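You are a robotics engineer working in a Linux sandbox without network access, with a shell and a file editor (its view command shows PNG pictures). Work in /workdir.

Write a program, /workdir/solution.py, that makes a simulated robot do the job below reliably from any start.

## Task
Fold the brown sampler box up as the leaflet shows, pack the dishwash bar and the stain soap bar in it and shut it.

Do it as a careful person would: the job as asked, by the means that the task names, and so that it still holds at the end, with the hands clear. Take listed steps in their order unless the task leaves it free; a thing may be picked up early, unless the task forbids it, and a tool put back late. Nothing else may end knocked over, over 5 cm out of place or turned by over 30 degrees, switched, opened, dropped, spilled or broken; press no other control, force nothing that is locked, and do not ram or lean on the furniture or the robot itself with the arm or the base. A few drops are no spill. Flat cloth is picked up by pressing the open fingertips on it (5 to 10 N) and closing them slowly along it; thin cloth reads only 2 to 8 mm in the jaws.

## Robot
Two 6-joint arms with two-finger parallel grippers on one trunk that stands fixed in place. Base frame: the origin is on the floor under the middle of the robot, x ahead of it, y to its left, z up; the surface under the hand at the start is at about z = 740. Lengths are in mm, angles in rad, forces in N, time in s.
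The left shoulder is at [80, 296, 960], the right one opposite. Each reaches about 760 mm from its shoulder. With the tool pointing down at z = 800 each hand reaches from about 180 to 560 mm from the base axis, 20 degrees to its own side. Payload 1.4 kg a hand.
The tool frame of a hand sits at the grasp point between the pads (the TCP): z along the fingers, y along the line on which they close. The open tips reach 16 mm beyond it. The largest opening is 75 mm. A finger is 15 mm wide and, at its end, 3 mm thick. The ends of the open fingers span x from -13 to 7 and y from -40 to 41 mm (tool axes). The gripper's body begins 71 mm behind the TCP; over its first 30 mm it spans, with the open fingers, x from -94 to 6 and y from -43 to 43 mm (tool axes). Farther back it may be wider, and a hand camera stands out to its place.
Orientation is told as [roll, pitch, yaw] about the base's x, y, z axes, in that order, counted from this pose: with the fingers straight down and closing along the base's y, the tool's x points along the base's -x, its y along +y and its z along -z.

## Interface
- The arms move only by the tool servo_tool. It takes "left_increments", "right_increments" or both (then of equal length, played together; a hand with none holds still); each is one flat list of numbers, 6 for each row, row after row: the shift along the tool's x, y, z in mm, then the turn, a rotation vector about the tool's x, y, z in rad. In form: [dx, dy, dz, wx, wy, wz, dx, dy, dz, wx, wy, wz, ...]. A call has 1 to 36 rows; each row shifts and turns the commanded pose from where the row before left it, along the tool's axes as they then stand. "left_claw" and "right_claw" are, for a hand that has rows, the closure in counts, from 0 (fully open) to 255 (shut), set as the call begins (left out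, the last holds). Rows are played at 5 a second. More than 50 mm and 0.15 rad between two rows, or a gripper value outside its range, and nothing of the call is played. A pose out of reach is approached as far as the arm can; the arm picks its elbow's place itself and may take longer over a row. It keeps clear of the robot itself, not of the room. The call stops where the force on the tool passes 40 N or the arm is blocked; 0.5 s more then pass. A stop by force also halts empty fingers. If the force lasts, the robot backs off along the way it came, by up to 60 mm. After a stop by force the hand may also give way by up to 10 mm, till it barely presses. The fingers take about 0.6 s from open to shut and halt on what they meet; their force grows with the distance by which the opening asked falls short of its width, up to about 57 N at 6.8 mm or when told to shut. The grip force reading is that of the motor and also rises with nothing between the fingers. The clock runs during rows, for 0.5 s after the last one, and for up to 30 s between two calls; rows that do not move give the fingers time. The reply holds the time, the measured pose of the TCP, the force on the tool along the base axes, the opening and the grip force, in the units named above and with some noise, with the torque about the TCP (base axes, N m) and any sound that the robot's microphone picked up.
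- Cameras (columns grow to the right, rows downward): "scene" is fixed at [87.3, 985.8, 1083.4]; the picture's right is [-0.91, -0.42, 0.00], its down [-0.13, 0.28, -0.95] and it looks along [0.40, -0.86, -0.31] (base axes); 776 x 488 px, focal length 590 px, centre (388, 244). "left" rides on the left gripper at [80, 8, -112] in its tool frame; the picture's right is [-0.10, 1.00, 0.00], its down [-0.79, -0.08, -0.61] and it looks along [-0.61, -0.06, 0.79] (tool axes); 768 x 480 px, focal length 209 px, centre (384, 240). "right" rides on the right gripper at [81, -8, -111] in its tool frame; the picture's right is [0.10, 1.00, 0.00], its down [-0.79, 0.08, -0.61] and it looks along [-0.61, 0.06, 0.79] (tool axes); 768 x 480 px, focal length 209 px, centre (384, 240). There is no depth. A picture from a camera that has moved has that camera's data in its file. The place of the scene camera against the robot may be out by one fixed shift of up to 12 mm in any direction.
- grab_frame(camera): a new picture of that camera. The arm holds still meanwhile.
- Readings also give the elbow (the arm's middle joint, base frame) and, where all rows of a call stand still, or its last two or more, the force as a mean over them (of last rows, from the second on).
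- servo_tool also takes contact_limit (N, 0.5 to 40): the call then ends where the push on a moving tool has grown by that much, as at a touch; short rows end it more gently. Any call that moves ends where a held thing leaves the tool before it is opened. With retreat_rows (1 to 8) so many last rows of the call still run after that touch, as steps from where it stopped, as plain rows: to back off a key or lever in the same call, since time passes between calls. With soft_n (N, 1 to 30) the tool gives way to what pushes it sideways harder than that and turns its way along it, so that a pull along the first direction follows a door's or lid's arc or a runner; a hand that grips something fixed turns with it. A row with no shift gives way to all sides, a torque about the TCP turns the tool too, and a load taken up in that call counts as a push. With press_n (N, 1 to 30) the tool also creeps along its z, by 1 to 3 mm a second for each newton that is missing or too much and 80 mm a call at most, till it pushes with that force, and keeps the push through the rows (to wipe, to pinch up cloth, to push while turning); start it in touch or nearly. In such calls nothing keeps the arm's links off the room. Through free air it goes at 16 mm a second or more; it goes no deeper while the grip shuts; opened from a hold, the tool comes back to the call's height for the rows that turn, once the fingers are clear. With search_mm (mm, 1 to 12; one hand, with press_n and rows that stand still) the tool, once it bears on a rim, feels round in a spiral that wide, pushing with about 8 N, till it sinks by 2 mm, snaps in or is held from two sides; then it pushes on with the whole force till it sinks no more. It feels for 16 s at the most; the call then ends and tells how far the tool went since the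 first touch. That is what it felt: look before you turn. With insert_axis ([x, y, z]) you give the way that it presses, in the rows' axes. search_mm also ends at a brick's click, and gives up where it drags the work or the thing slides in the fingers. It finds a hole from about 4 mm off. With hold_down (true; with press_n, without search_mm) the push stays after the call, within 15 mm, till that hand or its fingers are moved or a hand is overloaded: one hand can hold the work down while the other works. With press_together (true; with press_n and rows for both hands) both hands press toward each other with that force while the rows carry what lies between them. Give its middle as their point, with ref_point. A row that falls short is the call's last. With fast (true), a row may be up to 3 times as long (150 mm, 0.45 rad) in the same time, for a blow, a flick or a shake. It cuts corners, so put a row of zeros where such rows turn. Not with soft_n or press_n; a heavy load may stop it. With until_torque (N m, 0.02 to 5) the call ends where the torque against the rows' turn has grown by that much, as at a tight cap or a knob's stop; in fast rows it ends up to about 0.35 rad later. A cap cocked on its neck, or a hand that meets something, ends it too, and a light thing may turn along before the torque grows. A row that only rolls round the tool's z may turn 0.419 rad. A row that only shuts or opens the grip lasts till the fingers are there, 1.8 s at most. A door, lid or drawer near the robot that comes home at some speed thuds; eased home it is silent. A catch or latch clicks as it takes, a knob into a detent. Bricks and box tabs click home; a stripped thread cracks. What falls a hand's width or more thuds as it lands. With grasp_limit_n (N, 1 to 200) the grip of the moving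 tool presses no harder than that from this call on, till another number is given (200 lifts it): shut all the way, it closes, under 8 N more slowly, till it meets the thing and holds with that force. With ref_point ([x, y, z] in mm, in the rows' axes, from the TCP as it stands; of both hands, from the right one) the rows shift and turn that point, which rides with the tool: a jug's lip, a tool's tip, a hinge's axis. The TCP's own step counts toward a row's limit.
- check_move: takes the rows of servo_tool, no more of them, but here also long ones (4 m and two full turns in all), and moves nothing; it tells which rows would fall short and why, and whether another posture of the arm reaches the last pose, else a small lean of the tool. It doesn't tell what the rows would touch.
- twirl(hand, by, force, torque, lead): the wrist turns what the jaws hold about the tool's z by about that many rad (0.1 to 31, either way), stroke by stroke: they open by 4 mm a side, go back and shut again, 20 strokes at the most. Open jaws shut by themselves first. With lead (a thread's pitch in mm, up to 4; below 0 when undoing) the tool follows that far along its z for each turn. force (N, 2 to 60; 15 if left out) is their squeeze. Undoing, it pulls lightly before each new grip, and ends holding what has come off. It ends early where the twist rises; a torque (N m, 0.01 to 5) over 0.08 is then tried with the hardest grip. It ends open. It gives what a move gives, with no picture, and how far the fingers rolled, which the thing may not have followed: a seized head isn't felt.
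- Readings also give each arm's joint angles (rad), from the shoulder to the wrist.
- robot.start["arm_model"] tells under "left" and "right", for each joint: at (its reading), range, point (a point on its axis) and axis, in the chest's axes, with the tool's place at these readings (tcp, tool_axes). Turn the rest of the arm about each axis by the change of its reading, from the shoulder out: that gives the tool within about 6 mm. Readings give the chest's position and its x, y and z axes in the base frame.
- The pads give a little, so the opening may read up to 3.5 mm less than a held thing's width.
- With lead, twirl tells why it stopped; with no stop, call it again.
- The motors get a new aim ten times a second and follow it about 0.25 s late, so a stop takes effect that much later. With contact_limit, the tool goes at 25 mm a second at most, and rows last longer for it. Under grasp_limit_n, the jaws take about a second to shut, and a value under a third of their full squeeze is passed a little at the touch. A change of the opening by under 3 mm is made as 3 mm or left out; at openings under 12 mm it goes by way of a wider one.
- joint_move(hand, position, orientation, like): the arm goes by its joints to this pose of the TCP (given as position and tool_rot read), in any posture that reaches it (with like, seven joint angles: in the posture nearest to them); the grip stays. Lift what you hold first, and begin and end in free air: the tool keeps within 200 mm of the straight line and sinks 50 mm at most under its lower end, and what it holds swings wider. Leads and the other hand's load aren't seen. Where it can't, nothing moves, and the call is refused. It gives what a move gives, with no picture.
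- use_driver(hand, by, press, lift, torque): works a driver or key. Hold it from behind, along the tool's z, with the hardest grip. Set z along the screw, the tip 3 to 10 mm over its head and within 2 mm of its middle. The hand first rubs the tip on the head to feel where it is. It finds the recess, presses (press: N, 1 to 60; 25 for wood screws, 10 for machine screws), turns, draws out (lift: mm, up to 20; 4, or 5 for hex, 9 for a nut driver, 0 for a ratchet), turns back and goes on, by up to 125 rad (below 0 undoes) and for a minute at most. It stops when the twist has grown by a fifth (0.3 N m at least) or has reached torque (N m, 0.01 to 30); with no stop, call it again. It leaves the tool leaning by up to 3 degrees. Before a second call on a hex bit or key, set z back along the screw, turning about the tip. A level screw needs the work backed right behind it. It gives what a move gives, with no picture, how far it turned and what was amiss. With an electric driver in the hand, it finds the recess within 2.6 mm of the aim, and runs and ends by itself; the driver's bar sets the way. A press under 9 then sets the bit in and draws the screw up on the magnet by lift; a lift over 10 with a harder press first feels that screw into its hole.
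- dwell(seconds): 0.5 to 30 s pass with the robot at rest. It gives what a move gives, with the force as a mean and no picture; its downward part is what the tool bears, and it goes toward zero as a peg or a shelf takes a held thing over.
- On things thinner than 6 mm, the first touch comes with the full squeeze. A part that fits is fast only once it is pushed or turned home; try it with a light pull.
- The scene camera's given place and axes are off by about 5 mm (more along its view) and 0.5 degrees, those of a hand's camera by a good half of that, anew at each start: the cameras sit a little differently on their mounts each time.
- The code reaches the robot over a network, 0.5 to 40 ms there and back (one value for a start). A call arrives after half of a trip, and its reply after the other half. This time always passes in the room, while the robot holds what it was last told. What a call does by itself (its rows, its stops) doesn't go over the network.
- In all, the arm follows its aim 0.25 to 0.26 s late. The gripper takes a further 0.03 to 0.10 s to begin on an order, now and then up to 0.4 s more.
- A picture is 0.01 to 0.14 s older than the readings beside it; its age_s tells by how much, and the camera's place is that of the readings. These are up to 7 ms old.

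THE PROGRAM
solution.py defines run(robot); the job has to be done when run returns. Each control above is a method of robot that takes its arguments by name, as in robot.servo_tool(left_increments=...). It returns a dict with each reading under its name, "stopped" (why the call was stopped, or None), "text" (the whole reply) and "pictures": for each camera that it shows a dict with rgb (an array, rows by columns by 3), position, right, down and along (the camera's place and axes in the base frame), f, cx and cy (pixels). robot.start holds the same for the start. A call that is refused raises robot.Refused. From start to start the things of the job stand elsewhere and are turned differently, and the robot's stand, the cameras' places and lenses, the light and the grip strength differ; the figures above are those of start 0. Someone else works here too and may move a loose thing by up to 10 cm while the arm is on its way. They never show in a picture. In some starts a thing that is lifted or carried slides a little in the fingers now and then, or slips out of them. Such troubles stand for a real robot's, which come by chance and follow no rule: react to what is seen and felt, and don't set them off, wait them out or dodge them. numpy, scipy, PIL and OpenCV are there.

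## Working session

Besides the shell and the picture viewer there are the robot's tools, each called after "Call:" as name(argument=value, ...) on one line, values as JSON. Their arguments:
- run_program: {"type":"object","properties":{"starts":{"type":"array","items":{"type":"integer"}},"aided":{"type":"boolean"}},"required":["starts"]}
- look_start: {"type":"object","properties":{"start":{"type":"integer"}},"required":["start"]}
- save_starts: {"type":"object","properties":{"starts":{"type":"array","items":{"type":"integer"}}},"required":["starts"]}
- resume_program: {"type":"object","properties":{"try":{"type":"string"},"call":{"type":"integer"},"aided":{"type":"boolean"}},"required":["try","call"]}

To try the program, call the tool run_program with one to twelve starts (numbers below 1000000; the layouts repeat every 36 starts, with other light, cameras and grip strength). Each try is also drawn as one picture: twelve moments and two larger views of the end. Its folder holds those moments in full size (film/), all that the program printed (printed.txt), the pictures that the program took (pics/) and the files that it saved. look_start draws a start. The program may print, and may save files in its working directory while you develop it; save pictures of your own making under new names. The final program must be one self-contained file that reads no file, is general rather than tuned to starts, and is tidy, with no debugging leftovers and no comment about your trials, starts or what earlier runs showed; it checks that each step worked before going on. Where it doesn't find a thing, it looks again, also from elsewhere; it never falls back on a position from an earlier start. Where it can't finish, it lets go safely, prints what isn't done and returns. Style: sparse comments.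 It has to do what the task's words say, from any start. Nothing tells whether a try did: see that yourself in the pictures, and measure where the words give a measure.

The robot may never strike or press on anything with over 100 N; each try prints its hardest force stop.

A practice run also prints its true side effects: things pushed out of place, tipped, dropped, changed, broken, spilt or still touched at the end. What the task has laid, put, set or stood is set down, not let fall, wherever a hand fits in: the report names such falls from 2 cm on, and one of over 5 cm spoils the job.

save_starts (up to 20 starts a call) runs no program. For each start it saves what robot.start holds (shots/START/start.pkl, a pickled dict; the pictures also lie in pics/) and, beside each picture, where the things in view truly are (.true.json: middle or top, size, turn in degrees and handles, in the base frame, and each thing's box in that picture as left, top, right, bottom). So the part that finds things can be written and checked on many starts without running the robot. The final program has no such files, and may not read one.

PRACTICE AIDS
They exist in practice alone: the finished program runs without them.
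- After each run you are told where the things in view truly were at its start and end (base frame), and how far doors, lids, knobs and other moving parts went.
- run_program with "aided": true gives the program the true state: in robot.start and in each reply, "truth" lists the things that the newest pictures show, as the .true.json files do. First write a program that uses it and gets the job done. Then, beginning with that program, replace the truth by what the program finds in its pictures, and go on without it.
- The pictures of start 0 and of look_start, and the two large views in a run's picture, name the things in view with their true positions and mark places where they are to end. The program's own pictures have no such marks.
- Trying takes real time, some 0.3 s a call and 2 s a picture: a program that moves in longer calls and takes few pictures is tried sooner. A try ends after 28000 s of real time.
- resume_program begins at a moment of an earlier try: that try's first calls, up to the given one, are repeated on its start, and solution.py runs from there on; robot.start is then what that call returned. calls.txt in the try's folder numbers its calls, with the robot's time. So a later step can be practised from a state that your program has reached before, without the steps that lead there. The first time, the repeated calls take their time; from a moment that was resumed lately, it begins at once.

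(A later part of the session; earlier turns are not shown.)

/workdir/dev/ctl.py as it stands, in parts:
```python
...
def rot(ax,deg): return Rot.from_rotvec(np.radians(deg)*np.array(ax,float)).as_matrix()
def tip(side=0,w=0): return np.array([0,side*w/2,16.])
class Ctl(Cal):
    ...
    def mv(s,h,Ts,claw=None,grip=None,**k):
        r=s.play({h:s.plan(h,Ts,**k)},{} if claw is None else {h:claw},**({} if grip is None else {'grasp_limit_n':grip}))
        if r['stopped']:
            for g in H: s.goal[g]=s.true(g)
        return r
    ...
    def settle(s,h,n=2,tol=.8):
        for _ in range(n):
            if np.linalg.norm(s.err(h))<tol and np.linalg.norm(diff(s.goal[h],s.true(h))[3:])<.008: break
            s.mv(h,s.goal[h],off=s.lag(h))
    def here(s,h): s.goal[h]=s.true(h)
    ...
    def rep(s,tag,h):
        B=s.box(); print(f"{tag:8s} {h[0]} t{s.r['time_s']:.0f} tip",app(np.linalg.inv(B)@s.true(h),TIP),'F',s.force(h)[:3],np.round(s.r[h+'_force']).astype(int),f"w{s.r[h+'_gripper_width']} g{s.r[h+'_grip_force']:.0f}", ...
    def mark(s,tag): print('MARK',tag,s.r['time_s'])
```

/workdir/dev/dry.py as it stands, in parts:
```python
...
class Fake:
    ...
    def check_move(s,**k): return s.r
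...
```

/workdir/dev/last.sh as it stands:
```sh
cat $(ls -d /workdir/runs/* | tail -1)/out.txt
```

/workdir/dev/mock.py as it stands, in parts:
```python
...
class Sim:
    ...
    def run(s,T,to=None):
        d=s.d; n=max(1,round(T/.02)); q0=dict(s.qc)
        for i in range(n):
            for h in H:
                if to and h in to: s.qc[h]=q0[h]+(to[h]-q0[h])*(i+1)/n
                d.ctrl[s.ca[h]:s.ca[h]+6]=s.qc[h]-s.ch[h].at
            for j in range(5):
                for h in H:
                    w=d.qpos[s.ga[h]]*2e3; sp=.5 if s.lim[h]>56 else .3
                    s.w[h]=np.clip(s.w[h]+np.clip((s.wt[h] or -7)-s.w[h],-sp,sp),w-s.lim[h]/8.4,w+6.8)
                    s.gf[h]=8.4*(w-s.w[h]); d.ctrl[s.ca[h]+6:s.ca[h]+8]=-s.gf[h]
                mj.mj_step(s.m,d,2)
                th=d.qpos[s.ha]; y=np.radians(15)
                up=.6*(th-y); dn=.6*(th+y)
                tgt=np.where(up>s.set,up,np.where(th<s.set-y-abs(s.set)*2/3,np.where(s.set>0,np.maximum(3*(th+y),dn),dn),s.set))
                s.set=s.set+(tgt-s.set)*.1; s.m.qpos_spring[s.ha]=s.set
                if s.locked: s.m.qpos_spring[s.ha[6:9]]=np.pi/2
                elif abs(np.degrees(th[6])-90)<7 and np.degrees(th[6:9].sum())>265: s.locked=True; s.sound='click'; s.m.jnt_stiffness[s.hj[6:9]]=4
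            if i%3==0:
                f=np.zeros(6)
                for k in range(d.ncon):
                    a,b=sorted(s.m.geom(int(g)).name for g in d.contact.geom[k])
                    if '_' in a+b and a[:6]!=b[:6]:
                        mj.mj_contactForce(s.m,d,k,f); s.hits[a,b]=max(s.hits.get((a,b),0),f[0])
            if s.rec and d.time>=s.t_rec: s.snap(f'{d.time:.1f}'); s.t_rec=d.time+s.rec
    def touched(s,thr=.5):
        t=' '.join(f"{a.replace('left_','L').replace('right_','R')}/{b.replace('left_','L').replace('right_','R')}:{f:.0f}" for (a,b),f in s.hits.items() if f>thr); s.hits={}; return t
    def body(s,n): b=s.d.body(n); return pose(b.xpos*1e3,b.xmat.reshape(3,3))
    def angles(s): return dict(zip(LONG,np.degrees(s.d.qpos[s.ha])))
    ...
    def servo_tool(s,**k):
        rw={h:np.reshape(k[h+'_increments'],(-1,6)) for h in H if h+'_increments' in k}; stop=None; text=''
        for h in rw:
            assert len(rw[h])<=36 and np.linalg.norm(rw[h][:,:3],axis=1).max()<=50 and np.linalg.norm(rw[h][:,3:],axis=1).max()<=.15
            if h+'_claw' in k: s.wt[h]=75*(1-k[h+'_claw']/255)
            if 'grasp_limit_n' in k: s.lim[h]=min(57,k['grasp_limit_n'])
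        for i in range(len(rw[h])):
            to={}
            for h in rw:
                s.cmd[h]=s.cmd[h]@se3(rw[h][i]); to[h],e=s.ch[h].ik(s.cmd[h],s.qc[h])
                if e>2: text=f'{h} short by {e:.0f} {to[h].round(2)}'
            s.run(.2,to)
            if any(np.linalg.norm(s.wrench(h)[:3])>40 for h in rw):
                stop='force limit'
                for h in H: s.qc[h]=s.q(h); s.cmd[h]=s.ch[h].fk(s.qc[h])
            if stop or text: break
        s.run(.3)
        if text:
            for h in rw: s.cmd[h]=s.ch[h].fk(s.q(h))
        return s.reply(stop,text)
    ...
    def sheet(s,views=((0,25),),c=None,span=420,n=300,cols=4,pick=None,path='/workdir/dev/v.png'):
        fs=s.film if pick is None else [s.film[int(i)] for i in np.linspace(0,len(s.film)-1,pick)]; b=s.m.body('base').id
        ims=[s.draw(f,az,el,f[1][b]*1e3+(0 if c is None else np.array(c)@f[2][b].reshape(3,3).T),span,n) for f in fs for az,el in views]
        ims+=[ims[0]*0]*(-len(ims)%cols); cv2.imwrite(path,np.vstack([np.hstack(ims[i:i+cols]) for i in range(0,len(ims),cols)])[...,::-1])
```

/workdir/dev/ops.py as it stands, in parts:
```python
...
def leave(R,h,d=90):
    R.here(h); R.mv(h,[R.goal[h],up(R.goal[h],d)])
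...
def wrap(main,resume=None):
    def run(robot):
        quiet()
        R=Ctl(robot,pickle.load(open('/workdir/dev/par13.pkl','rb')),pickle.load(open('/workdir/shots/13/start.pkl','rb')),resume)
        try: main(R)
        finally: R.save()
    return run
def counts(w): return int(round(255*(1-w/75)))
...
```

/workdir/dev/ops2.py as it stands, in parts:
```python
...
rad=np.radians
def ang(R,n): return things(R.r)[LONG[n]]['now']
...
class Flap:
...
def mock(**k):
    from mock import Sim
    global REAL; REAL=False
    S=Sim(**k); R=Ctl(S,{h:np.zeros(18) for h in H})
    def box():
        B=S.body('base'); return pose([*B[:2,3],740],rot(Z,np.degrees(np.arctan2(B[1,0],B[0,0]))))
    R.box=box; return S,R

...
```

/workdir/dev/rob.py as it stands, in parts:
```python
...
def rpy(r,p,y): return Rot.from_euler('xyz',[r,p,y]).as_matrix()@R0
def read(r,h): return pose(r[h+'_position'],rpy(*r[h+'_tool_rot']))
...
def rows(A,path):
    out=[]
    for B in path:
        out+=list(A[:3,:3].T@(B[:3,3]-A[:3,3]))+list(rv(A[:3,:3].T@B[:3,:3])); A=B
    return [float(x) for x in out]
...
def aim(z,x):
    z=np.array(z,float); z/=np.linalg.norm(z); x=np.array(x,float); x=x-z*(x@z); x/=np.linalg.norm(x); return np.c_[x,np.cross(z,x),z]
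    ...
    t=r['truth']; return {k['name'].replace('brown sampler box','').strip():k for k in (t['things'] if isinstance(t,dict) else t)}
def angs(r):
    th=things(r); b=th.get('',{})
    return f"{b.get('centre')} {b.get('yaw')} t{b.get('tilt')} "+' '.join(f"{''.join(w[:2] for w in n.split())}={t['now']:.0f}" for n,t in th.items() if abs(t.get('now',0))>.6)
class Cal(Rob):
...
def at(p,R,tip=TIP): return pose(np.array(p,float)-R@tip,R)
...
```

Call:
run_program(starts=[13], aided=true)

```text
start 13: the program ran to its end; ended at 281 s after 93 calls; force stops 1, the hardest at 40 N; side effects: none; picture: runs/020_start13/film.png
truly, at the start (base frame, mm): brown sampler box middle [452.0, 91.0, 741.0], turned 4.0 degrees; dishwash bar middle [325.0, -253.0, 749.0], turned 169.0 degrees; brown sampler box inside top [452.0, 93.0, 743.0], turned 4.0 degrees; stain soap bar middle [450.0, -267.0, 749.0], turned 138.0 degrees; brown sampler box left lid wing middle [331.0, 302.0, 741.0], turned to 0.0 degrees (shut 90.0, open 0.0); brown sampler box inner wall middle [466.0, -84.0, 741.0], turned to 0.0 degrees (shut 90.0, open 0.0); brown sampler box left front ear middle [346.0, -25.0, 741.0], turned to -0.0 degrees (shut 90.0, open 0.0); brown sampler box lid flap middle [428.0, 407.0, 741.0], turned to 0.0 degrees (shut 90.0, open 0.0); brown sampler box wall top middle [463.0, -52.0, 741.0], turned to -0.0 degrees (shut 90.0, open 0.0); brown sampler box lid middle [436.0, 307.0, 741.0], turned to 0.0 degrees (shut 90.0, open 0.0); brown sampler box front wall middle [461.0, -20.0, 741.0], turned to -0.0 degrees (shut 90.0, open 0.0); brown sampler box left back ear middle [329.0, 189.0, 741.0], turned to 0.0 degrees (shut 90.0, open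 0.0); brown sampler box left side middle [337.0, 82.0, 741.0], turned to -0.0 degrees (shut 90.0, open 0.0); brown sampler box back wall middle [444.0, 201.0, 741.0], turned to -0.0 degrees (shut 90.0, open 0.0); brown sampler box right lid wing middle [539.0, 318.0, 741.0], turned to 0.0 degrees (shut 90.0, open 0.0); brown sampler box right front ear middle [576.0, -7.0, 741.0], turned to -0.0 degrees (shut 90.0, open 0.0)
truly, at the end (base frame, mm): brown sampler box middle [406.0, 58.0, 742.0], turned 1.0 degrees; dishwash bar middle [325.0, -253.0, 749.0], turned 169.0 degrees; brown sampler box inside top [406.0, 59.0, 743.0], turned 1.0 degrees; stain soap bar middle [450.0, -267.0, 749.0], turned 138.0 degrees; brown sampler box right side middle [495.0, 59.0, 771.0], turned to 86.4 degrees (shut 90.0, open 0.0); brown sampler box right back ear middle [499.0, 166.0, 770.0], turned to -11.1 degrees (shut 90.0, open 0.0); brown sampler box right front ear middle [501.0, -48.0, 770.0], turned to -10.9 degrees (shut 90.0, open 0.0); brown sampler box back wall middle [405.0, 168.0, 741.0], turned to 0.0 degrees (shut 90.0, open 0.0); brown sampler box front wall middle [408.0, -53.0, 741.0], turned to -0.0 degrees (shut 90.0, open 0.0); brown sampler box left side middle [317.0, 57.0, 771.0], turned to 85.1 degrees (shut 90.0, open 0.0); brown sampler box wall top middle [408.0, -85.0, 742.0], turned to 0.0 degrees (shut 90.0, open 0.0); brown sampler box inner wall middle [408.0, -117.0, 742.0], turned to -0.0 degrees (shut 90.0, open 0.0); brown sampler box left back ear middle [310.0, 164.0, 770.0], turned to -11.3 degrees (shut 90.0, open 0.0); brown sampler box right lid wing middle [508.0, 278.0, 742.0], turned to 0.2 degrees (shut 90.0, open 0.0); brown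 sampler box left front ear middle [313.0, -50.0, 770.0], turned to -11.0 degrees (shut 90.0, open 0.0); brown sampler box lid middle [404.0, 274.0, 741.0], turned to -0.0 degrees (shut 90.0, open 0.0)
truly, parts that move: brown sampler box left lid wing turns from 90 (shut) to 0 (open) degrees: 0 at the start, 0 to 0 on the way, 0 at the end; brown sampler box inner wall turns from 90 (shut) to 0 (open) degrees: 0 at the start, -0.1 to 0 on the way, -0 at the end; brown sampler box left front ear turns from 90 (shut) to 0 (open) degrees: -0 at the start, -24.3 to -0 on the way, -11 at the end; brown sampler box lid flap turns from 90 (shut) to 0 (open) degrees: 0 at the start, 0 to 0 on the way, 0 at the end; brown sampler box wall top turns from 90 (shut) to 0 (open) degrees: -0 at the start, -0.1 to -0 on the way, 0 at the end; brown sampler box lid turns from 90 (shut) to 0 (open) degrees: 0 at the start, -0.6 to 0.9 on the way, -0 at the end; brown sampler box front wall turns from 90 (shut) to 0 (open) degrees: -0 at the start, -0 to 0.8 on the way, -0 at the end; brown sampler box left back ear turns from 90 (shut) to 0 (open) degrees: 0 at the start, -24.6 to 0.1 on the way, -11.3 at the end
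```

```bash
cd /workdir; sh dev/last.sh | cut -c1-170
```

```text
pinch sideL -0>10 set 9.9 [-3.  0.]
pinch sideL 10>45 set 19.0 [3. 3.]
under    l t42 tip [-110.9   10.1    7.2] F [13.6 -6.7 -3.2] [-5  2  3] w61.0 g0 [456.0, 95.0, 741.0] 4.0 t0 lesi=19 
STOP stopped in row 3 (left hand): the force on the tool passed its limit at 40 N (the rea
bite     l t42 tip [-126.7   14.7   10.4] F [-0.5 -0.  -0.2] [-4  4  2] w30.2 g0 [469.0, 98.0, 741.0] 5.0 t0 lesi=18 
risen    l t44 tip [-104.4   13.    45. ] F [-12.9  14.1  -7.7] [ 0 -1 14] w2.8 g60 [480.0, 99.0, 741.0] 5.0 t0 lesi=71 frwa=1 
carried  l t46 tip [-105.3   13.3   45.7] F [-10.8  -2.   -9. ] [ 6 -4 13] w2.2 g60 [391.0, 113.0, 741.0] 19.0 t0 lesi=72 frwa=1 
unreachable left [307.1 101.  768. ] 24.9 [ 0.4  1.3  1.   1.5  0.9 -1. ]
bent     l t49 tip [-49.5  12.2  30.7] F [ 29.1  -7.  -19.2] [-4  3 18] w2.5 g60 [343.0, 104.0, 741.0] 28.0 t0 lesi=141 lebaea=-6 lefrea=-6 
unreachable left [307.1 101.  768. ] 24.9 [ 0.4  1.3  1.   1.5  0.9 -1. ]
bent     l t53 tip [-85.3  16.8  46.5] F [ -1.   -6.1 -21. ] [ 0 -5 24] w2.0 g60 [332.0, 105.0, 741.0] 27.0 t0 lesi=90 lebaea=-1 lefrea=-1 
set0     l t54 tip [-82.   13.   38.7] F [-8.9  3.3 -3.1] [0 1 3] w25.0 g0 [341.0, 108.0, 741.0] 28.0 t0 lesi=82 lebaea=-1 lefrea=-1 
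unreachable left [307.1 101.  768. ] 24.9 [ 0.4  1.3  1.   1.5  0.9 -1. ]
bent     l t60 tip [-57.   12.6  24.1] F [ 32.7  -8.5 -17.1] [-5  3 15] w2.6 g60 [353.0, 107.0, 741.0] 26.0 t0 lesi=143 lebaea=-8 lefrea=-8 
dwelt    l t70 tip [-55.7  11.6  22.6] F [ 12.   -3.8 -11.2] [ 1  1 12] w2.2 g60 [352.0, 107.0, 741.0] 26.0 t0 lesi=146 lebaea=-23 lefrea=-23 
unreachable left [307.1 101.  768. ] 24.9 [ 0.4  1.3  1.   1.5  0.9 -1. ]
bent     l t74 tip [-89.   14.2  39.4] F [-7.5  2.6 -4.9] [ 1 -2  6] w2.2 g60 [347.0, 104.0, 742.0] 24.0 t0 lesi=87 lebaea=-10 lefrea=-10 
set10    l t76 tip [-86.3  12.6  38.5] F [-2.4 -1.  -2.8] [1 0 2] w25.1 g0 [347.0, 104.0, 741.0] 24.0 t0 lesi=86 lebaea=-10 lefrea=-10 
unreachable left [307.1 101.  768. ] 24.9 [ 0.4  1.3  1.   1.5  0.9 -1. ]
bent     l t81 tip [-56.4   9.8  22.7] F [ 22.3  -5.8 -13.7] [-6  6 13] w2.2 g60 [352.0, 108.0, 741.0] 26.0 t0 lesi=145 lebaea=-16 lefrea=-16 
dwelt    l t111 tip [-56.2  10.8  21.9] F [-1.1  1.  -7.5] [ 0  3 11] w2.2 g60 [352.0, 107.0, 741.0] 26.0 t0 lesi=146 lebaea=-24 lefrea=-24 
unreachable left [307.1 101.  768. ] 24.9 [ 0.4  1.3  1.   1.5  0.9 -1. ]
bent     l t116 tip [-88.5  12.8  38.8] F [-3.2 -5.4 -4.2] [ 2 -3  4] w2.2 g60 [346.0, 105.0, 742.0] 24.0 t0 lesi=87 lebaea=-11 lefrea=-11 
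set30    l t117 tip [-85.3  13.1  37.9] F [  3.8 -10.9  -1.7] [-1  1  0] w25.1 g0 [346.0, 105.0, 742.0] 24.0 t0 lesi=87 lebaea=-11 lefrea=-11 
unreachable left [307.1 101.  768. ] 24.9 [ 0.4  1.3  1.   1.5  0.9 -1. ]
bent     l t122 tip [-56.4   9.1  22.3] F [  7.7  -0.6 -10.5] [-7  4 13] w2.2 g60 [352.0, 108.0, 741.0] 26.0 t0 lesi=145 lebaea=-16 lefrea=-16 
dwelt    l t153 tip [-56.2   8.9  21.8] F [-13.3   5.3  -5.6] [ 1  2 10] w2.2 g60 [352.0, 108.0, 741.0] 26.0 t0 lesi=146 lebaea=-24 lefrea=-24 
dwelt    l t183 tip [-56.1   9.8  21.4] F [-15.9   6.2  -4.2] [1 2 9] w2.2 g60 [352.0, 107.0, 741.0] 26.0 t0 lesi=147 lebaea=-25 lefrea=-24 
unreachable left [307.1 101.  768. ] 24.9 [ 0.4  1.3  1.   1.5  0.9 -1. ]
bent     l t187 tip [-89.2  11.6  38.8] F [-1.9 -4.4 -4.1] [ 2 -3  1] w2.2 g60 [347.0, 106.0, 742.0] 24.0 t0 lesi=87 lebaea=-12 lefrea=-11 
set60    l t189 tip [-87.7  12.5  38.6] F [-0.  -0.7 -2.7] [-1  3  0] w25.1 g0 [347.0, 106.0, 742.0] 24.0 t0 lesi=87 lebaea=-12 lefrea=-11 
free     l t193 tip [-90.6   5.3  85.1] F [-2.7 -9.6  4.8] [ 0  0 -2] w40.1 g0 [344.0, 112.0, 742.0] 21.0 t0 lesi=86 lebaea=-12 lefrea=-11 
MARK sideL 193.1
pinch sideR 0>13 set 13.0 [ 1. -1.]
pinch sideR 13>46 set 21.3 [-1. -4.]
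under    l t235 tip [106.7   9.5   5.9] F [-71.2  30.2   3.3] [ 8 -3 -1] w63.0 g0 [344.0, 107.0, 741.0] 20.0 t0 risi=21 lesi=85 lebaea=-11 lefrea=-11 
bite     l t237 tip [110.8  14.2  24.5] F [-75.1  34.5 -22.8] [ 4 -5 31] w9.6 g60 [333.0, 103.0, 741.0] 19.0 t0 risi=54 lesi=85 lebaea=-11 lefrea=-11 
risen    l t238 tip [94.2 10.7 37.9] F [-58.4  25.9  -7.6] [ 7 -3  9] w2.2 g60 [333.0, 103.0, 741.0] 19.0 t0 risi=79 lesi=85 lebaea=-11 lefrea=-11 
carried  l t240 tip [94.6 10.2 38. ] F [-71.   34.   -9.7] [-7  4  7] w2.2 g60 [359.0, 102.0, 741.0] 16.0 t0 risi=79 lesi=85 lebaea=-11 lefrea=-11 
bent     l t242 tip [56.8 12.  25. ] F [  3.2   2.7 -14.6] [-1 -2 11] w3.4 g60 [371.0, 110.0, 741.0] 13.0 t0 risi=142 ribaea=-6 rifrea=-6 lesi=85 lebaea=-11 lefrea=-11 
dwelt    l t273 tip [54.8 10.4 22.4] F [ 5.  -1.  -7.4] [-2 -1  5] w2.2 g60 [372.0, 111.0, 741.0] 13.0 t0 risi=146 ribaea=-24 rifrea=-24 lesi=85 lebaea=-11 lefrea=-11 
bent     l t277 tip [87.3 12.5 40.5] F [ 1.4  3.7 -4.9] [-4  0 10] w2.2 g60 [383.0, 108.0, 743.0] 15.0 t1 risi=88 ribaea=-11 rifrea=-11 bawa=1 lesi=85 lebaea=-11 lefrea=-
unreachable left [483.   80.  814.3] 6.2 [ 0.5  1.3  0.3  1.5  1.5 -1. ]
free     l t281 tip [98.7  5.4 75.2] F [1685.9 -968.1  419.4] [ 3 -2 -3] w40.1 g0 [406.0, 58.0, 742.0] 1.0 t0 risi=86 ribaea=-11 rifrea=-11 lesi=85 lebaea=-11 lefrea=-11 
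MARK sideR 280.9
```

```bash
cd /workdir; cat > solution.py <<'E'
import sys,re; sys.path.insert(0,'/workdir/dev')
from ops2 import *
def main(R):
    h='left'; R.mv(h,at([330,250,880],rpy(0,0,0)),claw=0)
    for name,M in (('fwd',rpy(0,0,0)),('side',aim(-Z,V)),('side22',rot(U,-22)@aim(-Z,V)),('fwdtilt',rot(U,-35)@rpy(0,0,0))):
        for y in (0,150,300):
            out=[]
            for z in (755,800,850):
                xs=list(range(320,110,-10)); path=[at([330,y,880],M)]+[at([x,y,z],M) for x in xs]
                t=R.robot.check_move(left_increments=rows(R.cmd[h],path))['text']
                m=re.search(r'row (\d+)[^;]*',t)
                out.append(f"{xs[int(m[1])-2]} {m[0][6:60]}" if m else 'ok')
            print(name,y,out)
    print(t)
run=wrap(main)
E
python - <<'E'
s=open('/workdir/dev/mock.py').read()
a=s.index("                th=d.qpos[s.ha]; y="); b=s.index("                s.set=s.set+(tgt")
s=s[:a]+'''                th=d.qpos[s.ha]; y=np.radians(7.5); K=.58
                up=K*(th-y); dn=K*(th+y); rng=y+abs(s.set)*(1/K-1)
                tgt=np.where(th>s.set+rng,np.minimum(up,th-rng*.99) if 0 else np.where(s.set>=0,up,np.minimum(th-rng,np.maximum(up,0))),np.where(th<s.set-rng,np.where(s.set<=0,dn,np.maximum(th+rng,np.minimum(dn,0))),s.set))
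'''+s[b:]
s=s.replace("np.minimum(up,th-rng*.99) if 0 else ","")
s=s.replace("    def body(s,n)",'''    def gap(s):
        g={h:[i for i in range(s.m.ngeom) if s.m.geom(i).name.startswith(h+'_')] for h in H}
        return min(mj.mj_geomDistance(s.m,s.d,a,b,.08,None) for a in g['left'] for b in g['right'])*1e3
    def body(s,n)''')
s=s.replace("        s.run(.3)\n","        s.run(.3); s.mingap=min(getattr(s,'mingap',99),s.gap())\n")
open('/workdir/dev/mock.py','w').write(s)
E
```

```text
(no output)
```

Call:
run_program(starts=[13], aided=true)

```text
start 13: the program ran to its end; ended at 2 s after 37 calls; force stops 0; side effects: none; picture: runs/021_start13/film.png
truly, at the start (base frame, mm): brown sampler box middle [452.0, 91.0, 741.0], turned 4.0 degrees; dishwash bar middle [325.0, -253.0, 749.0], turned 169.0 degrees; brown sampler box inside top [452.0, 93.0, 743.0], turned 4.0 degrees; stain soap bar middle [450.0, -267.0, 749.0], turned 138.0 degrees; brown sampler box left lid wing middle [331.0, 302.0, 741.0], turned to 0.0 degrees (shut 90.0, open 0.0); brown sampler box inner wall middle [466.0, -84.0, 741.0], turned to 0.0 degrees (shut 90.0, open 0.0); brown sampler box left front ear middle [346.0, -25.0, 741.0], turned to -0.0 degrees (shut 90.0, open 0.0); brown sampler box lid flap middle [428.0, 407.0, 741.0], turned to 0.0 degrees (shut 90.0, open 0.0); brown sampler box wall top middle [463.0, -52.0, 741.0], turned to -0.0 degrees (shut 90.0, open 0.0); brown sampler box lid middle [436.0, 307.0, 741.0], turned to 0.0 degrees (shut 90.0, open 0.0); brown sampler box front wall middle [461.0, -20.0, 741.0], turned to -0.0 degrees (shut 90.0, open 0.0); brown sampler box left back ear middle [329.0, 189.0, 741.0], turned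 to 0.0 degrees (shut 90.0, open 0.0); brown sampler box left side middle [337.0, 82.0, 741.0], turned to -0.0 degrees (shut 90.0, open 0.0); brown sampler box back wall middle [444.0, 201.0, 741.0], turned to -0.0 degrees (shut 90.0, open 0.0); brown sampler box right lid wing middle [539.0, 318.0, 741.0], turned to 0.0 degrees (shut 90.0, open 0.0); brown sampler box right front ear middle [576.0, -7.0, 741.0], turned to -0.0 degrees (shut 90.0, open 0.0)
truly, at the end (base frame, mm): brown sampler box middle [452.0, 91.0, 741.0], turned 4.0 degrees; dishwash bar middle [325.0, -253.0, 749.0], turned 169.0 degrees; brown sampler box inside top [452.0, 93.0, 743.0], turned 4.0 degrees; stain soap bar middle [450.0, -267.0, 749.0], turned 138.0 degrees; brown sampler box left lid wing middle [331.0, 302.0, 741.0], turned to 0.0 degrees (shut 90.0, open 0.0); brown sampler box left back ear middle [329.0, 189.0, 741.0], turned to 0.0 degrees (shut 90.0, open 0.0); brown sampler box lid middle [436.0, 307.0, 741.0], turned to 0.0 degrees (shut 90.0, open 0.0); brown sampler box back wall middle [444.0, 201.0, 741.0], turned to -0.0 degrees (shut 90.0, open 0.0); brown sampler box left side middle [337.0, 82.0, 741.0], turned to -0.0 degrees (shut 90.0, open 0.0); brown sampler box lid flap middle [428.0, 407.0, 741.0], turned to 0.0 degrees (shut 90.0, open 0.0); brown sampler box right lid wing middle [539.0, 318.0, 741.0], turned to 0.0 degrees (shut 90.0, open 0.0); brown sampler box right back ear middle [559.0, 207.0, 741.0], turned to 0.0 degrees (shut 90.0, open 0.0); brown sampler box inner wall middle [466.0, -84.0, 741.0], turned to 0.0 degrees (shut 90.0, open 0.0); brown sampler box left front ear middle [346.0, -25.0, 741.0], turned to -0.0 degrees (shut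 90.0, open 0.0); brown sampler box wall top middle [463.0, -52.0, 741.0], turned to -0.0 degrees (shut 90.0, open 0.0); brown sampler box front wall middle [461.0, -20.0, 741.0], turned to -0.0 degrees (shut 90.0, open 0.0)
truly, parts that move: brown sampler box left lid wing turns from 90 (shut) to 0 (open) degrees: 0 at the start, 0 to 0 on the way, 0 at the end; brown sampler box inner wall turns from 90 (shut) to 0 (open) degrees: 0 at the start, 0 to 0 on the way, 0 at the end; brown sampler box left front ear turns from 90 (shut) to 0 (open) degrees: -0 at the start, -0 to -0 on the way, -0 at the end; brown sampler box lid flap turns from 90 (shut) to 0 (open) degrees: 0 at the start, 0 to 0 on the way, 0 at the end; brown sampler box wall top turns from 90 (shut) to 0 (open) degrees: -0 at the start, -0 to -0 on the way, -0 at the end; brown sampler box lid turns from 90 (shut) to 0 (open) degrees: 0 at the start, 0 to 0 on the way, 0 at the end; brown sampler box front wall turns from 90 (shut) to 0 (open) degrees: -0 at the start, -0 to -0 on the way, -0 at the end; brown sampler box left back ear turns from 90 (shut) to 0 (open) degrees: 0 at the start, 0 to 0 on the way, 0 at the end
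```

```bash
cd /workdir; sh dev/last.sh | cut -c1-260
```

```text
fwd 0 ['160 , 19, 20, 21, 22 (row 18: the arm would meet the robot', '160 , 19, 20, 21, 22 (row 18: the arm would meet the robot', '160 , 19, 20, 21, 22 (row 18: the arm would meet the robot']
fwd 150 ['160 , 19, 20, 21, 22 (row 18: the arm would meet the robot', '160 , 19, 20, 21, 22 (row 18: the arm would meet the robot', '160 , 19, 20, 21, 22 (row 18: the arm would meet the robot']
fwd 300 ['200 , 15, 16, 17, 18, 19, 20, 21, 22 (row 14: the arm woul', '220 , 13, 14, 15, 16, 17, 18, 19, 20, 21, 22 (row 12: the ', '220 , 13, 14, 15, 16, 17, 18, 19, 20, 21, 22 (row 12: the ']
side 0 ['220 , 13, 14, 15, 16, 17, 18, 19, 20, 21, 22 (row 12: the ', '210 , 14, 15, 16, 17, 18, 19, 20, 21, 22 (row 13: the arm ', '200 , 15, 16, 17, 18, 19, 20, 21, 22 (row 14: the arm woul']
side 150 ['220 , 13, 14, 15, 16, 17, 18, 19, 20, 21, 22 (row 12: the ', '210 , 14, 15, 16, 17, 18, 19, 20, 21, 22 (row 13: the arm ', '200 , 15, 16, 17, 18, 19, 20, 21, 22 (row 14: the arm woul']
side 300 ['220 , 13, 14, 15, 16, 17, 18, 19, 20, 21, 22 (row 12: the ', '210 , 14, 15, 16, 17, 18, 19, 20, 21, 22 (row 13: the arm ', '200 , 15, 16, 17, 18, 19, 20, 21, 22 (row 14: the arm woul']
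side22 0 ['220 , 13, 14, 15, 16, 17, 18, 19, 20, 21, 22 (row 12: the ', '220 , 13, 14, 15, 16, 17, 18, 19, 20, 21, 22 (row 12: the ', '200 , 15, 16, 17, 18, 19, 20, 21, 22 (row 14: the arm woul']
side22 150 ['220 , 13, 14, 15, 16, 17, 18, 19, 20, 21, 22 (row 12: the ', '220 , 13, 14, 15, 16, 17, 18, 19, 20, 21, 22 (row 12: the ', '200 , 15, 16, 17, 18, 19, 20, 21, 22 (row 14: the arm woul']
side22 300 ['220 , 13, 14, 15, 16, 17, 18, 19, 20, 21, 22 (row 12: the ', '220 , 13, 14, 15, 16, 17, 18, 19, 20, 21, 22 (row 12: the ', '200 , 15, 16, 17, 18, 19, 20, 21, 22 (row 14: the arm woul']
fwdtilt 0 ['250  10, 11, 12, 13, 14, 15, 16, 17, 18, 19, 20, 21, 22 (r', '160 , 19, 20, 21, 22 (row 18: the arm would meet the robot', '160 , 19, 20, 21, 22 (row 18: the arm would meet the robot']
fwdtilt 150 ['250  10, 11, 12, 13, 14, 15, 16, 17, 18, 19, 20, 21, 22 (r', '170 , 18, 19, 20, 21, 22 (row 17: the arm would meet the r', '180 , 17, 18, 19, 20, 21, 22 (row 16: the arm would meet t']
fwdtilt 300 ['250  10, 11, 12, 13, 14, 15, 16, 17, 18, 19, 20, 21, 22 (r', '160 , 19, 20, 21, 22 (row 18: the arm would meet the robot', '160 , 19, 20, 21, 22 (row 18: the arm would meet the robot']
left hand would fall short: row 18, 19, 20, 21, 22 (row 18: the arm would meet the robot's body; short by 10.0 mm and 0.0 rad; no clear posture reaches the last pose from here)
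```

```bash
cd /workdir; cat >> dev/ops2.py <<'E'
def hold(R,h,sv,v,N=20,u=0,tilt=35,w=75):
    T=R.box()@at([u,v,3],rot(U,-tilt*sv)@aim(-Z,sv*V),np.array([7,0,16.]))
    R.mv(h,[up(T,90),up(T,8)],claw=counts(w),grip=200); R.settle(h,1); R.mv(h,up(T,-2),step=5); R.here(h); R.mv(h,R.goal[h],F=[0,0,-N],n=2); R.rep('hold',h)
def ear(R,h,su,sv,tilt=20,zt=24,r=42,w=56,last=135,lead=3):
    B=R.box(); M=rot(U,-tilt*sv)@aim(-Z,sv*V); s=-np.sign(M[:,1]@U*su); n_=('bear' if sv>0 else 'fear')+'LR'[su>0]
    lean=45*np.cos(rad(ang(R,'side'+'LR'[su>0]))); hg=np.array([su*(86.5+lean),sv*78.2,0]); e0=ang(R,n_)
    d=(57-zt)/np.cos(rad(tilt)); rel=np.array([[x,s*y,-k] for k,xs,t in ((0,(7,-8),3),(d*.85,(7,-8-.67*d),3+.28*d)) for x in xs for y in (0,t)])@M.T
    def P(e,w,gap=0,dz=0,r=r):
        t=rad(e); d=sv*V*np.cos(t)-su*U*np.sin(t); n=su*U*np.cos(t)+sv*V*np.sin(t)
        k=rel@n; wt=np.exp(-(k-k.min())/3); c=wt@rel/wt.sum()
        return B@at(hg+d*(r-c@d)+n*(1.5+gap-k.min())+Z*(zt+dz),M,tip(s,w))
    R.mv(h,[P(e0,0,8,55,36),P(e0,0,8,0,36)],claw=255,grip=200); R.settle(h,1)
    R.mv(h,[P(e,0,-lead) for e in (10,30,50)],n=1); R.rep('ear50',h)
    R.mv(h,[P(60,w,-lead)]+[P(e,w,-lead) for e in np.linspace(75,last,5)],claw=counts(w),n=1); R.rep('ear140',h)
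    C=B@at(hg-sv*V*30-su*U*1.5+Z*zt,M,tip())
    R.mv(h,[C],claw=255,grip=25,n=3,hold=2); R.rep('squeeze',h)
    R.mv(h,[P(140,w),P(115,w),P(95,w,6),P(95,w,6,55)],claw=counts(w),n=2); R.rep('off',h)
E
cat > /tmp/t1.py <<'E'
import os; os.environ['OMP_NUM_THREADS']='1'
import sys,time; sys.path.insert(0,'/workdir/dev')
from ops2 import *
S,R=mock(box=(370,70,0),sets=dict(sideR=86,sideL=86,bearR=-11,bearL=-11,fearR=-11,fearL=-11),seed=1,arms=dict(left=at([330,260,900],aim(-Z,V)),right=at([330,-150,900],aim(-Z,-V))))
hold(R,'right',-1,-60); S.rec=.7
ear(R,'left',1,1); print(S.touched(),S.mingap); S.sheet(((20,40),),pick=8); ear(R,'left',-1,1); print(S.touched(),S.mingap)
R.mv('left',up(R.goal['left'],40)); leave(R,'right'); R.mv('right',at([330,-150,900],aim(-Z,-V)))
hold(R,'left',1,60); ear(R,'right',1,-1); print(S.touched(),S.mingap); ear(R,'right',-1,-1); print(S.touched(),S.mingap)
E
sed -i "s/'F',s.force(h)\[:3\],np.round/np.round/" dev/ctl.py
time python /tmp/t1.py | cut -c1-200
```

```text
hold     r t4 tip [ -1.  -56.3   4.6] [ 3  2 17] w74.8 g0 [370.0, 70.0, 742.0] -0.0 t0 risi=86 lesi=86 ribaea=-11 lebaea=-11 rifrea=-11 lefrea=-11 
ear50    l t8 tip [ 72.6 129.5  23.3] [10  3  0] w-0.4 g56 [370.0, 70.0, 742.0] 0.1 t0 risi=93 lesi=86 ribaea=36 lebaea=-11 rifrea=-11 lefrea=-11 
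ear140   l t9 tip [111.4 113.4  31.6] [-4 21 12] w55.6 g0 [365.0, 63.0, 742.0] -0.2 t0 risi=94 lesi=86 ribaea=35 lebaea=-11 rifrea=-11 lefrea=-11 
squeeze  l t11 tip [97.9 99.9 29.5] [-6 20 12] w-0.2 g25 [365.0, 60.0, 742.0] -0.8 t0 risi=88 lesi=86 ribaea=17 lebaea=-11 rifrea=-11 lefrea=-11 
off      l t12 tip [ 86.7 114.8  76.1] [-1  0 -4] w55.9 g0 [364.0, 60.0, 742.0] -0.5 t0 risi=86 lesi=86 ribaea=16 lebaea=-11 rifrea=-11 lefrea=-11 
base/Rp0:19 bearR/Lm0:19 base/Rm0:11 Lm0/sideR:20 34.89952153965379
ear50    l t16 tip [-79.5 131.1  23.4] [-9  9  7] w-0.4 g56 [364.0, 60.0, 742.0] -0.5 t0 risi=86 lesi=95 ribaea=16 lebaea=23 rifrea=-11 lefrea=-11 
ear140   l t17 tip [-113.2  106.1   22. ] [-6 17 16] w55.5 g0 [365.0, 59.0, 744.0] -0.5 t2 risi=86 lesi=107 ribaea=16 lebaea=23 rifrea=-11 lefrea=-11 frwa=2 bawa=-6 li=4 
squeeze  l t19 tip [-102.1  106.7   20.5] [-5 23 11] w-0.2 g25 [363.0, 54.0, 742.0] 1.3 t0 risi=86 lesi=90 ribaea=16 lebaea=11 rifrea=-11 lefrea=-11 
off      l t21 tip [-85.7 103.9  77.2] [-1 -4 -6] w55.9 g0 [368.0, 56.0, 742.0] -0.6 t0 risi=86 lesi=86 ribaea=16 lebaea=11 rifrea=-11 lefrea=-11 
base/Rp0:12 base/Rm0:13 bearL/Lp0:21 Lp0/sideL:22 34.89952153965379
hold     l t27 tip [-0.2 56.1  4.1] [ 2 -1 16] w75.0 g0 [368.0, 56.0, 742.0] -0.7 t0 risi=86 lesi=86 ribaea=16 lebaea=11 rifrea=-11 lefrea=-11 
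ear50    r t31 tip [  72.4 -129.5   23.3] [9 0 0] w-0.4 g56 [368.0, 56.0, 742.0] -0.8 t0 risi=93 lesi=86 ribaea=16 lebaea=11 rifrea=36 lefrea=-11 
ear140   r t32 tip [ 108.6 -115.3   30.9] [ -3 -23  12] w55.6 g0 [364.0, 63.0, 742.0] -1.5 t0 risi=94 lesi=86 ribaea=16 lebaea=11 rifrea=38 lefrea=-11 
squeeze  r t34 tip [  85.3 -100.    27.8] [ -8 -20  12] w-0.2 g25 [364.0, 68.0, 742.0] -1.0 t0 risi=88 lesi=86 ribaea=16 lebaea=11 rifrea=89 lefrea=-11 
off      r t36 tip [  87.  -115.2   76.7] [-2 -1 -3] w55.9 g0 [364.0, 68.0, 742.0] -1.0 t0 risi=86 lesi=86 ribaea=16 lebaea=11 rifrea=48 lefrea=-11 
base/Rp0:6 base/Rm0:6 base/Lp0:27 base/Lm0:5 fearR/Rp0:21 fearR/Rm0:3 0.0
ear50    r t39 tip [ -73.6 -127.7   23.5] [-7 -4  3] w-0.4 g56 [364.0, 68.0, 742.0] -1.0 t0 risi=86 lesi=93 ribaea=16 lebaea=11 rifrea=48 lefrea=33 
ear140   r t41 tip [-108.4 -123.2   24.3] [ -9 -24  22] w55.5 g0 [364.0, 68.0, 742.0] -1.0 t0 risi=86 lesi=94 ribaea=16 lebaea=11 rifrea=48 lefrea=33 
squeeze  r t42 tip [-100.1 -105.5   19.8] [ -3 -22  10] w-0.2 g25 [364.0, 72.0, 742.0] -1.6 t0 risi=86 lesi=90 ribaea=16 lebaea=11 rifrea=48 lefrea=16 
off      r t44 tip [ -93.5 -100.    77.4] [-2  1 -4] w55.9 g0 [372.0, 71.0, 742.0] 1.0 t0 risi=86 lesi=86 ribaea=16 lebaea=11 rifrea=48 lefrea=15 
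base/Lp0:11 base/Lm0:21 fearL/Rm0:36 Rm0/sideL:20 0.0
real	0m8.666s
user	0m8.519s
sys	0m0.085s
```

View /workdir/dev/v.png

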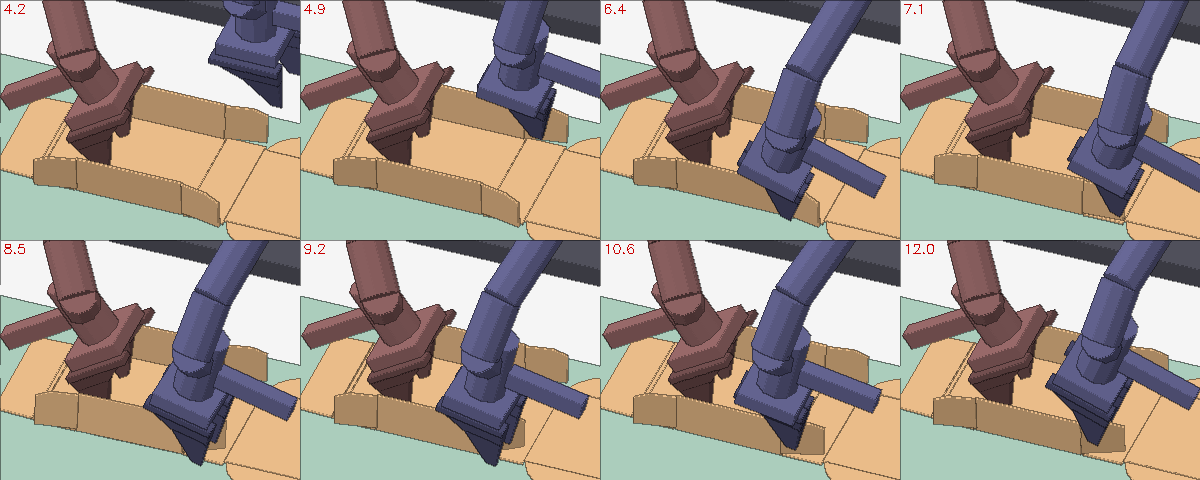

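```bash
cd /workdir; python - <<'E'
s=open('dev/ops2.py').read()
a=s.index('def ear(')
s=s[:a]+'''def ear(R,h,su,sv,tilt=35,r=43,w=56,last=135,lead=3,e1=105,z0=14,z1=28):
    M=rot(U,-tilt*sv)@aim(-Z,sv*V); s=np.sign(M[:,1]@U*su); n_=('bear' if sv>0 else 'fear')+'LR'[su>0]
    def P(f,e,w,z,gap=-lead,r=r):
        rel=np.array([[x,f*y,-k] for k,xs,t in ((0,(7,-8),3),(30,(7,-32),11.5)) for x in xs for y in (0,t)])@M.T
        t=rad(e); d=sv*V*np.cos(t)-su*U*np.sin(t); n=su*U*np.cos(t)+sv*V*np.sin(t)
        k=rel@n; wt=np.exp(-(k-k.min())/3); c=wt@rel/wt.sum()
        return B@at(hg+d*(r-c@d)+n*(1.5+gap-k.min())+Z*z,M,tip(f,w))
    hg=np.array([su*87.5,sv*78.2,0])
    B=R.box(); e0=ang(R,n_)
    if e0<40:
        R.mv(h,[P(s,e0,w,80,12,30),P(s,e0,w,z0,12,30)],claw=counts(w),grip=200); R.settle(h,1)
        es=np.linspace(e0+15,e1,7); R.mv(h,[P(s,e,w,z) for e,z in zip(es,np.linspace(z0,z1,7))],n=1); R.rep('ear1',h)
        R.mv(h,[P(s,75,w,z1),P(s,50,w,z1,6),P(s,50,w,80,6)],n=2); R.rep('off',h)
        B=R.box(); e0=ang(R,n_)
    R.mv(h,[P(-s,e0,w,80,10),P(-s,e0,w,z0,10)],claw=counts(w),grip=200); R.settle(h,1)
    R.mv(h,[P(-s,e,w,z) for e,z in zip(np.linspace(e0+10,last,7),np.linspace(z0,z1-4,7))],n=1); R.rep('ear2',h)
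    C=B@at(hg-sv*V*34-su*U*1.5+Z*(z1-4),M,tip())
    R.mv(h,[C],claw=255,grip=25,n=3,hold=2); R.rep('squeeze',h); a=ang(R,n_)
    R.mv(h,[P(-s,e,w,z1,g) for e,g in ((140,0),(115,0),(90,6))]+[P(-s,90,w,80,6)],claw=counts(w),n=2); R.rep('off',h)
    return f'{a:.0f}>{ang(R,n_):.0f}'
'''
open('dev/ops2.py','w').write(s)
s=open('dev/rob.py').read()
s=s.replace("""f"{''.join(w[:2] for w in n.split())}={t['now']:.0f}" for n,t in th.items() if abs(t.get('now',0))>.6)""","""f"{''.join(w[:2] for w in n.split())}={t['now']:.0f}" for n,t in th.items() if 'now' in t and abs(t['now']-LAST.get(n,0))>1.5 and not LAST.update({n:t['now']}))""").replace("def angs(r):","LAST={}\ndef angs(r):")
open('dev/rob.py','w').write(s)
E
sed -i "s/^R.mv('left',up(R.goal\['left'\],40)); /R.mv('left',at([330,260,900],aim(-Z,V))); /" /tmp/t1.py
time python /tmp/t1.py | cut -c1-200
```

```text
hold     r t4 tip [ -1.  -56.3   4.6] [ 3  2 17] w74.8 g0 [370.0, 70.0, 742.0] -0.0 t0 risi=86 lesi=86 ribaea=-11 lebaea=-11 rifrea=-11 lefrea=-11 
ear1     l t8 tip [15.7 89.6 23.6] [ 8  6 -2] w55.9 g0 [368.0, 68.0, 742.0] 0.2 t0 risi=89 ribaea=91 
off      l t10 tip [ 33.9 123.4  77. ] [-1 -3 -5] w55.9 g0 [368.0, 68.0, 742.0] 0.2 t0 risi=86 ribaea=49 
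ear2     l t14 tip [85.7 74.5 19.7] [-8  9  0] w55.8 g0 [369.0, 64.0, 743.0] -0.7 t1 risi=83 ribaea=116 
squeeze  l t15 tip [85.  70.7 20.4] [-6 11  3] w4.9 g25 [371.0, 62.0, 742.0] -1.5 t0 risi=91 ribaea=175 
off      l t17 tip [ 71.7 103.2  76.8] [-1 -3 -4] w55.9 g0 [371.0, 62.0, 742.0] -1.5 t0 risi=86 ribaea=97 
base/Rp0:22 bearR/Lp0:10 bearR/Lp1:1 base/Rm0:8 bearR/Lm0:25 Lp0/sideR:18 38.500602281278546
ear1     l t21 tip [-17.5  88.4  23. ] [-8  9  1] w56.0 g1 [371.0, 62.0, 742.0] -1.5 t0 lesi=88 lebaea=94 
off      l t23 tip [-31.4 121.7  77.2] [ 0 -4 -5] w55.9 g0 [371.0, 62.0, 742.0] -1.5 t0 lesi=86 lebaea=50 
ear2     l t26 tip [-92.4  72.9  16.3] [ 9  9 -4] w55.9 g0 [371.0, 62.0, 742.0] -1.5 t0 lebaea=123 
squeeze  l t28 tip [-85.9  61.6  18.1] [-4 10  2] w4.9 g25 [369.0, 61.0, 742.0] -0.8 t0 lesi=90 lebaea=175 
off      l t30 tip [-74.1  97.6  77.5] [ 0 -4 -6] w55.9 g0 [369.0, 61.0, 741.0] -0.8 t0 lesi=86 lebaea=97 
base/Rp0:10 base/Rm0:6 bearL/Lm0:5 bearL/Lp0:25 Lm0/sideL:22 30.892754319480947
hold     l t38 tip [ 6.3 45.6  7.4] [ 2 -3 15] w74.8 g0 [366.0, 67.0, 748.0] -1.0 t5 risi=88 lesi=89 ribaea=81 lebaea=82 bawa=5 
ear1     r t42 tip [ 18.7 -90.3  24.1] [-4 -9  0] w56.0 g1 [364.0, 71.0, 748.0] -2.3 t4 lesi=87 lebaea=85 rifrea=85 
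off      r t44 tip [  37.6 -124.3   77.6] [-2  2 -4] w55.9 g0 [364.0, 71.0, 746.0] -2.3 t3 risi=90 ribaea=75 lebaea=82 rifrea=45 bawa=3 
ear2     r t47 tip [ 77.2 -85.1  19.2] [-5 -9 -1] w55.8 g0 [370.0, 82.0, 743.0] 2.2 t1 risi=87 ribaea=93 lebaea=85 rifrea=99 bawa=1 
squeeze  r t49 tip [ 76.3 -89.8  21.3] [ -3 -12   4] w-0.2 g25 [371.0, 90.0, 742.0] 4.7 t0 risi=92 ribaea=97 lebaea=87 rifrea=94 
off      r t51 tip [  57.5 -121.6   77.5] [-3  2 -3] w55.9 g0 [371.0, 90.0, 742.0] 4.6 t0 risi=86 rifrea=55 
base/Rp0:7 base/Rm0:6 bearR/Lp0:4 bearL/Lm0:12 bearL/Lm1:15 bearR/Lp1:9 base/Lm0:19 front/Rp0:3 fearR/Rm1:1 fearR/Rm0:14 fearR/Rp0:16 base/Lp0:5 bearR/Lp2:1 Rm0/sideR:3 30.892754319480947
ear1     r t55 tip [-16.7 -89.5  21.4] [ -5 -11   0] w56.0 g1 [371.0, 90.0, 742.0] 4.7 t0 lesi=91 lebaea=90 lefrea=90 
off      r t56 tip [ -30.6 -121.    77.7] [-3  2 -4] w55.9 g0 [371.0, 90.0, 742.0] 4.6 t0 lefrea=48 
ear2     r t60 tip [-86.8 -73.9  15.7] [ 3 -9 -1] w56.0 g1 [370.0, 90.0, 742.0] 4.5 t0 lesi=88 lebaea=89 lefrea=120 
squeeze  r t61 tip [-85.2 -65.1  17.5] [ -3 -11   3] w4.6 g25 [369.0, 92.0, 742.0] 3.4 t0 lesi=90 lebaea=94 lefrea=175 
off      r t63 tip [ -68.4 -101.9   77.9] [-3  2 -4] w55.9 g0 [367.0, 93.0, 742.0] 2.2 t0 lesi=86 lefrea=97 
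base/Lp0:21 base/Lm0:5 bearL/Lm1:4 bearL/Lm2:2 fearL/Rp0:26 fearL/Rm0:25 Rp0/sideL:16 17.37868259428943
real	0m10.860s
user	0m10.815s
sys	0m0.020s
```

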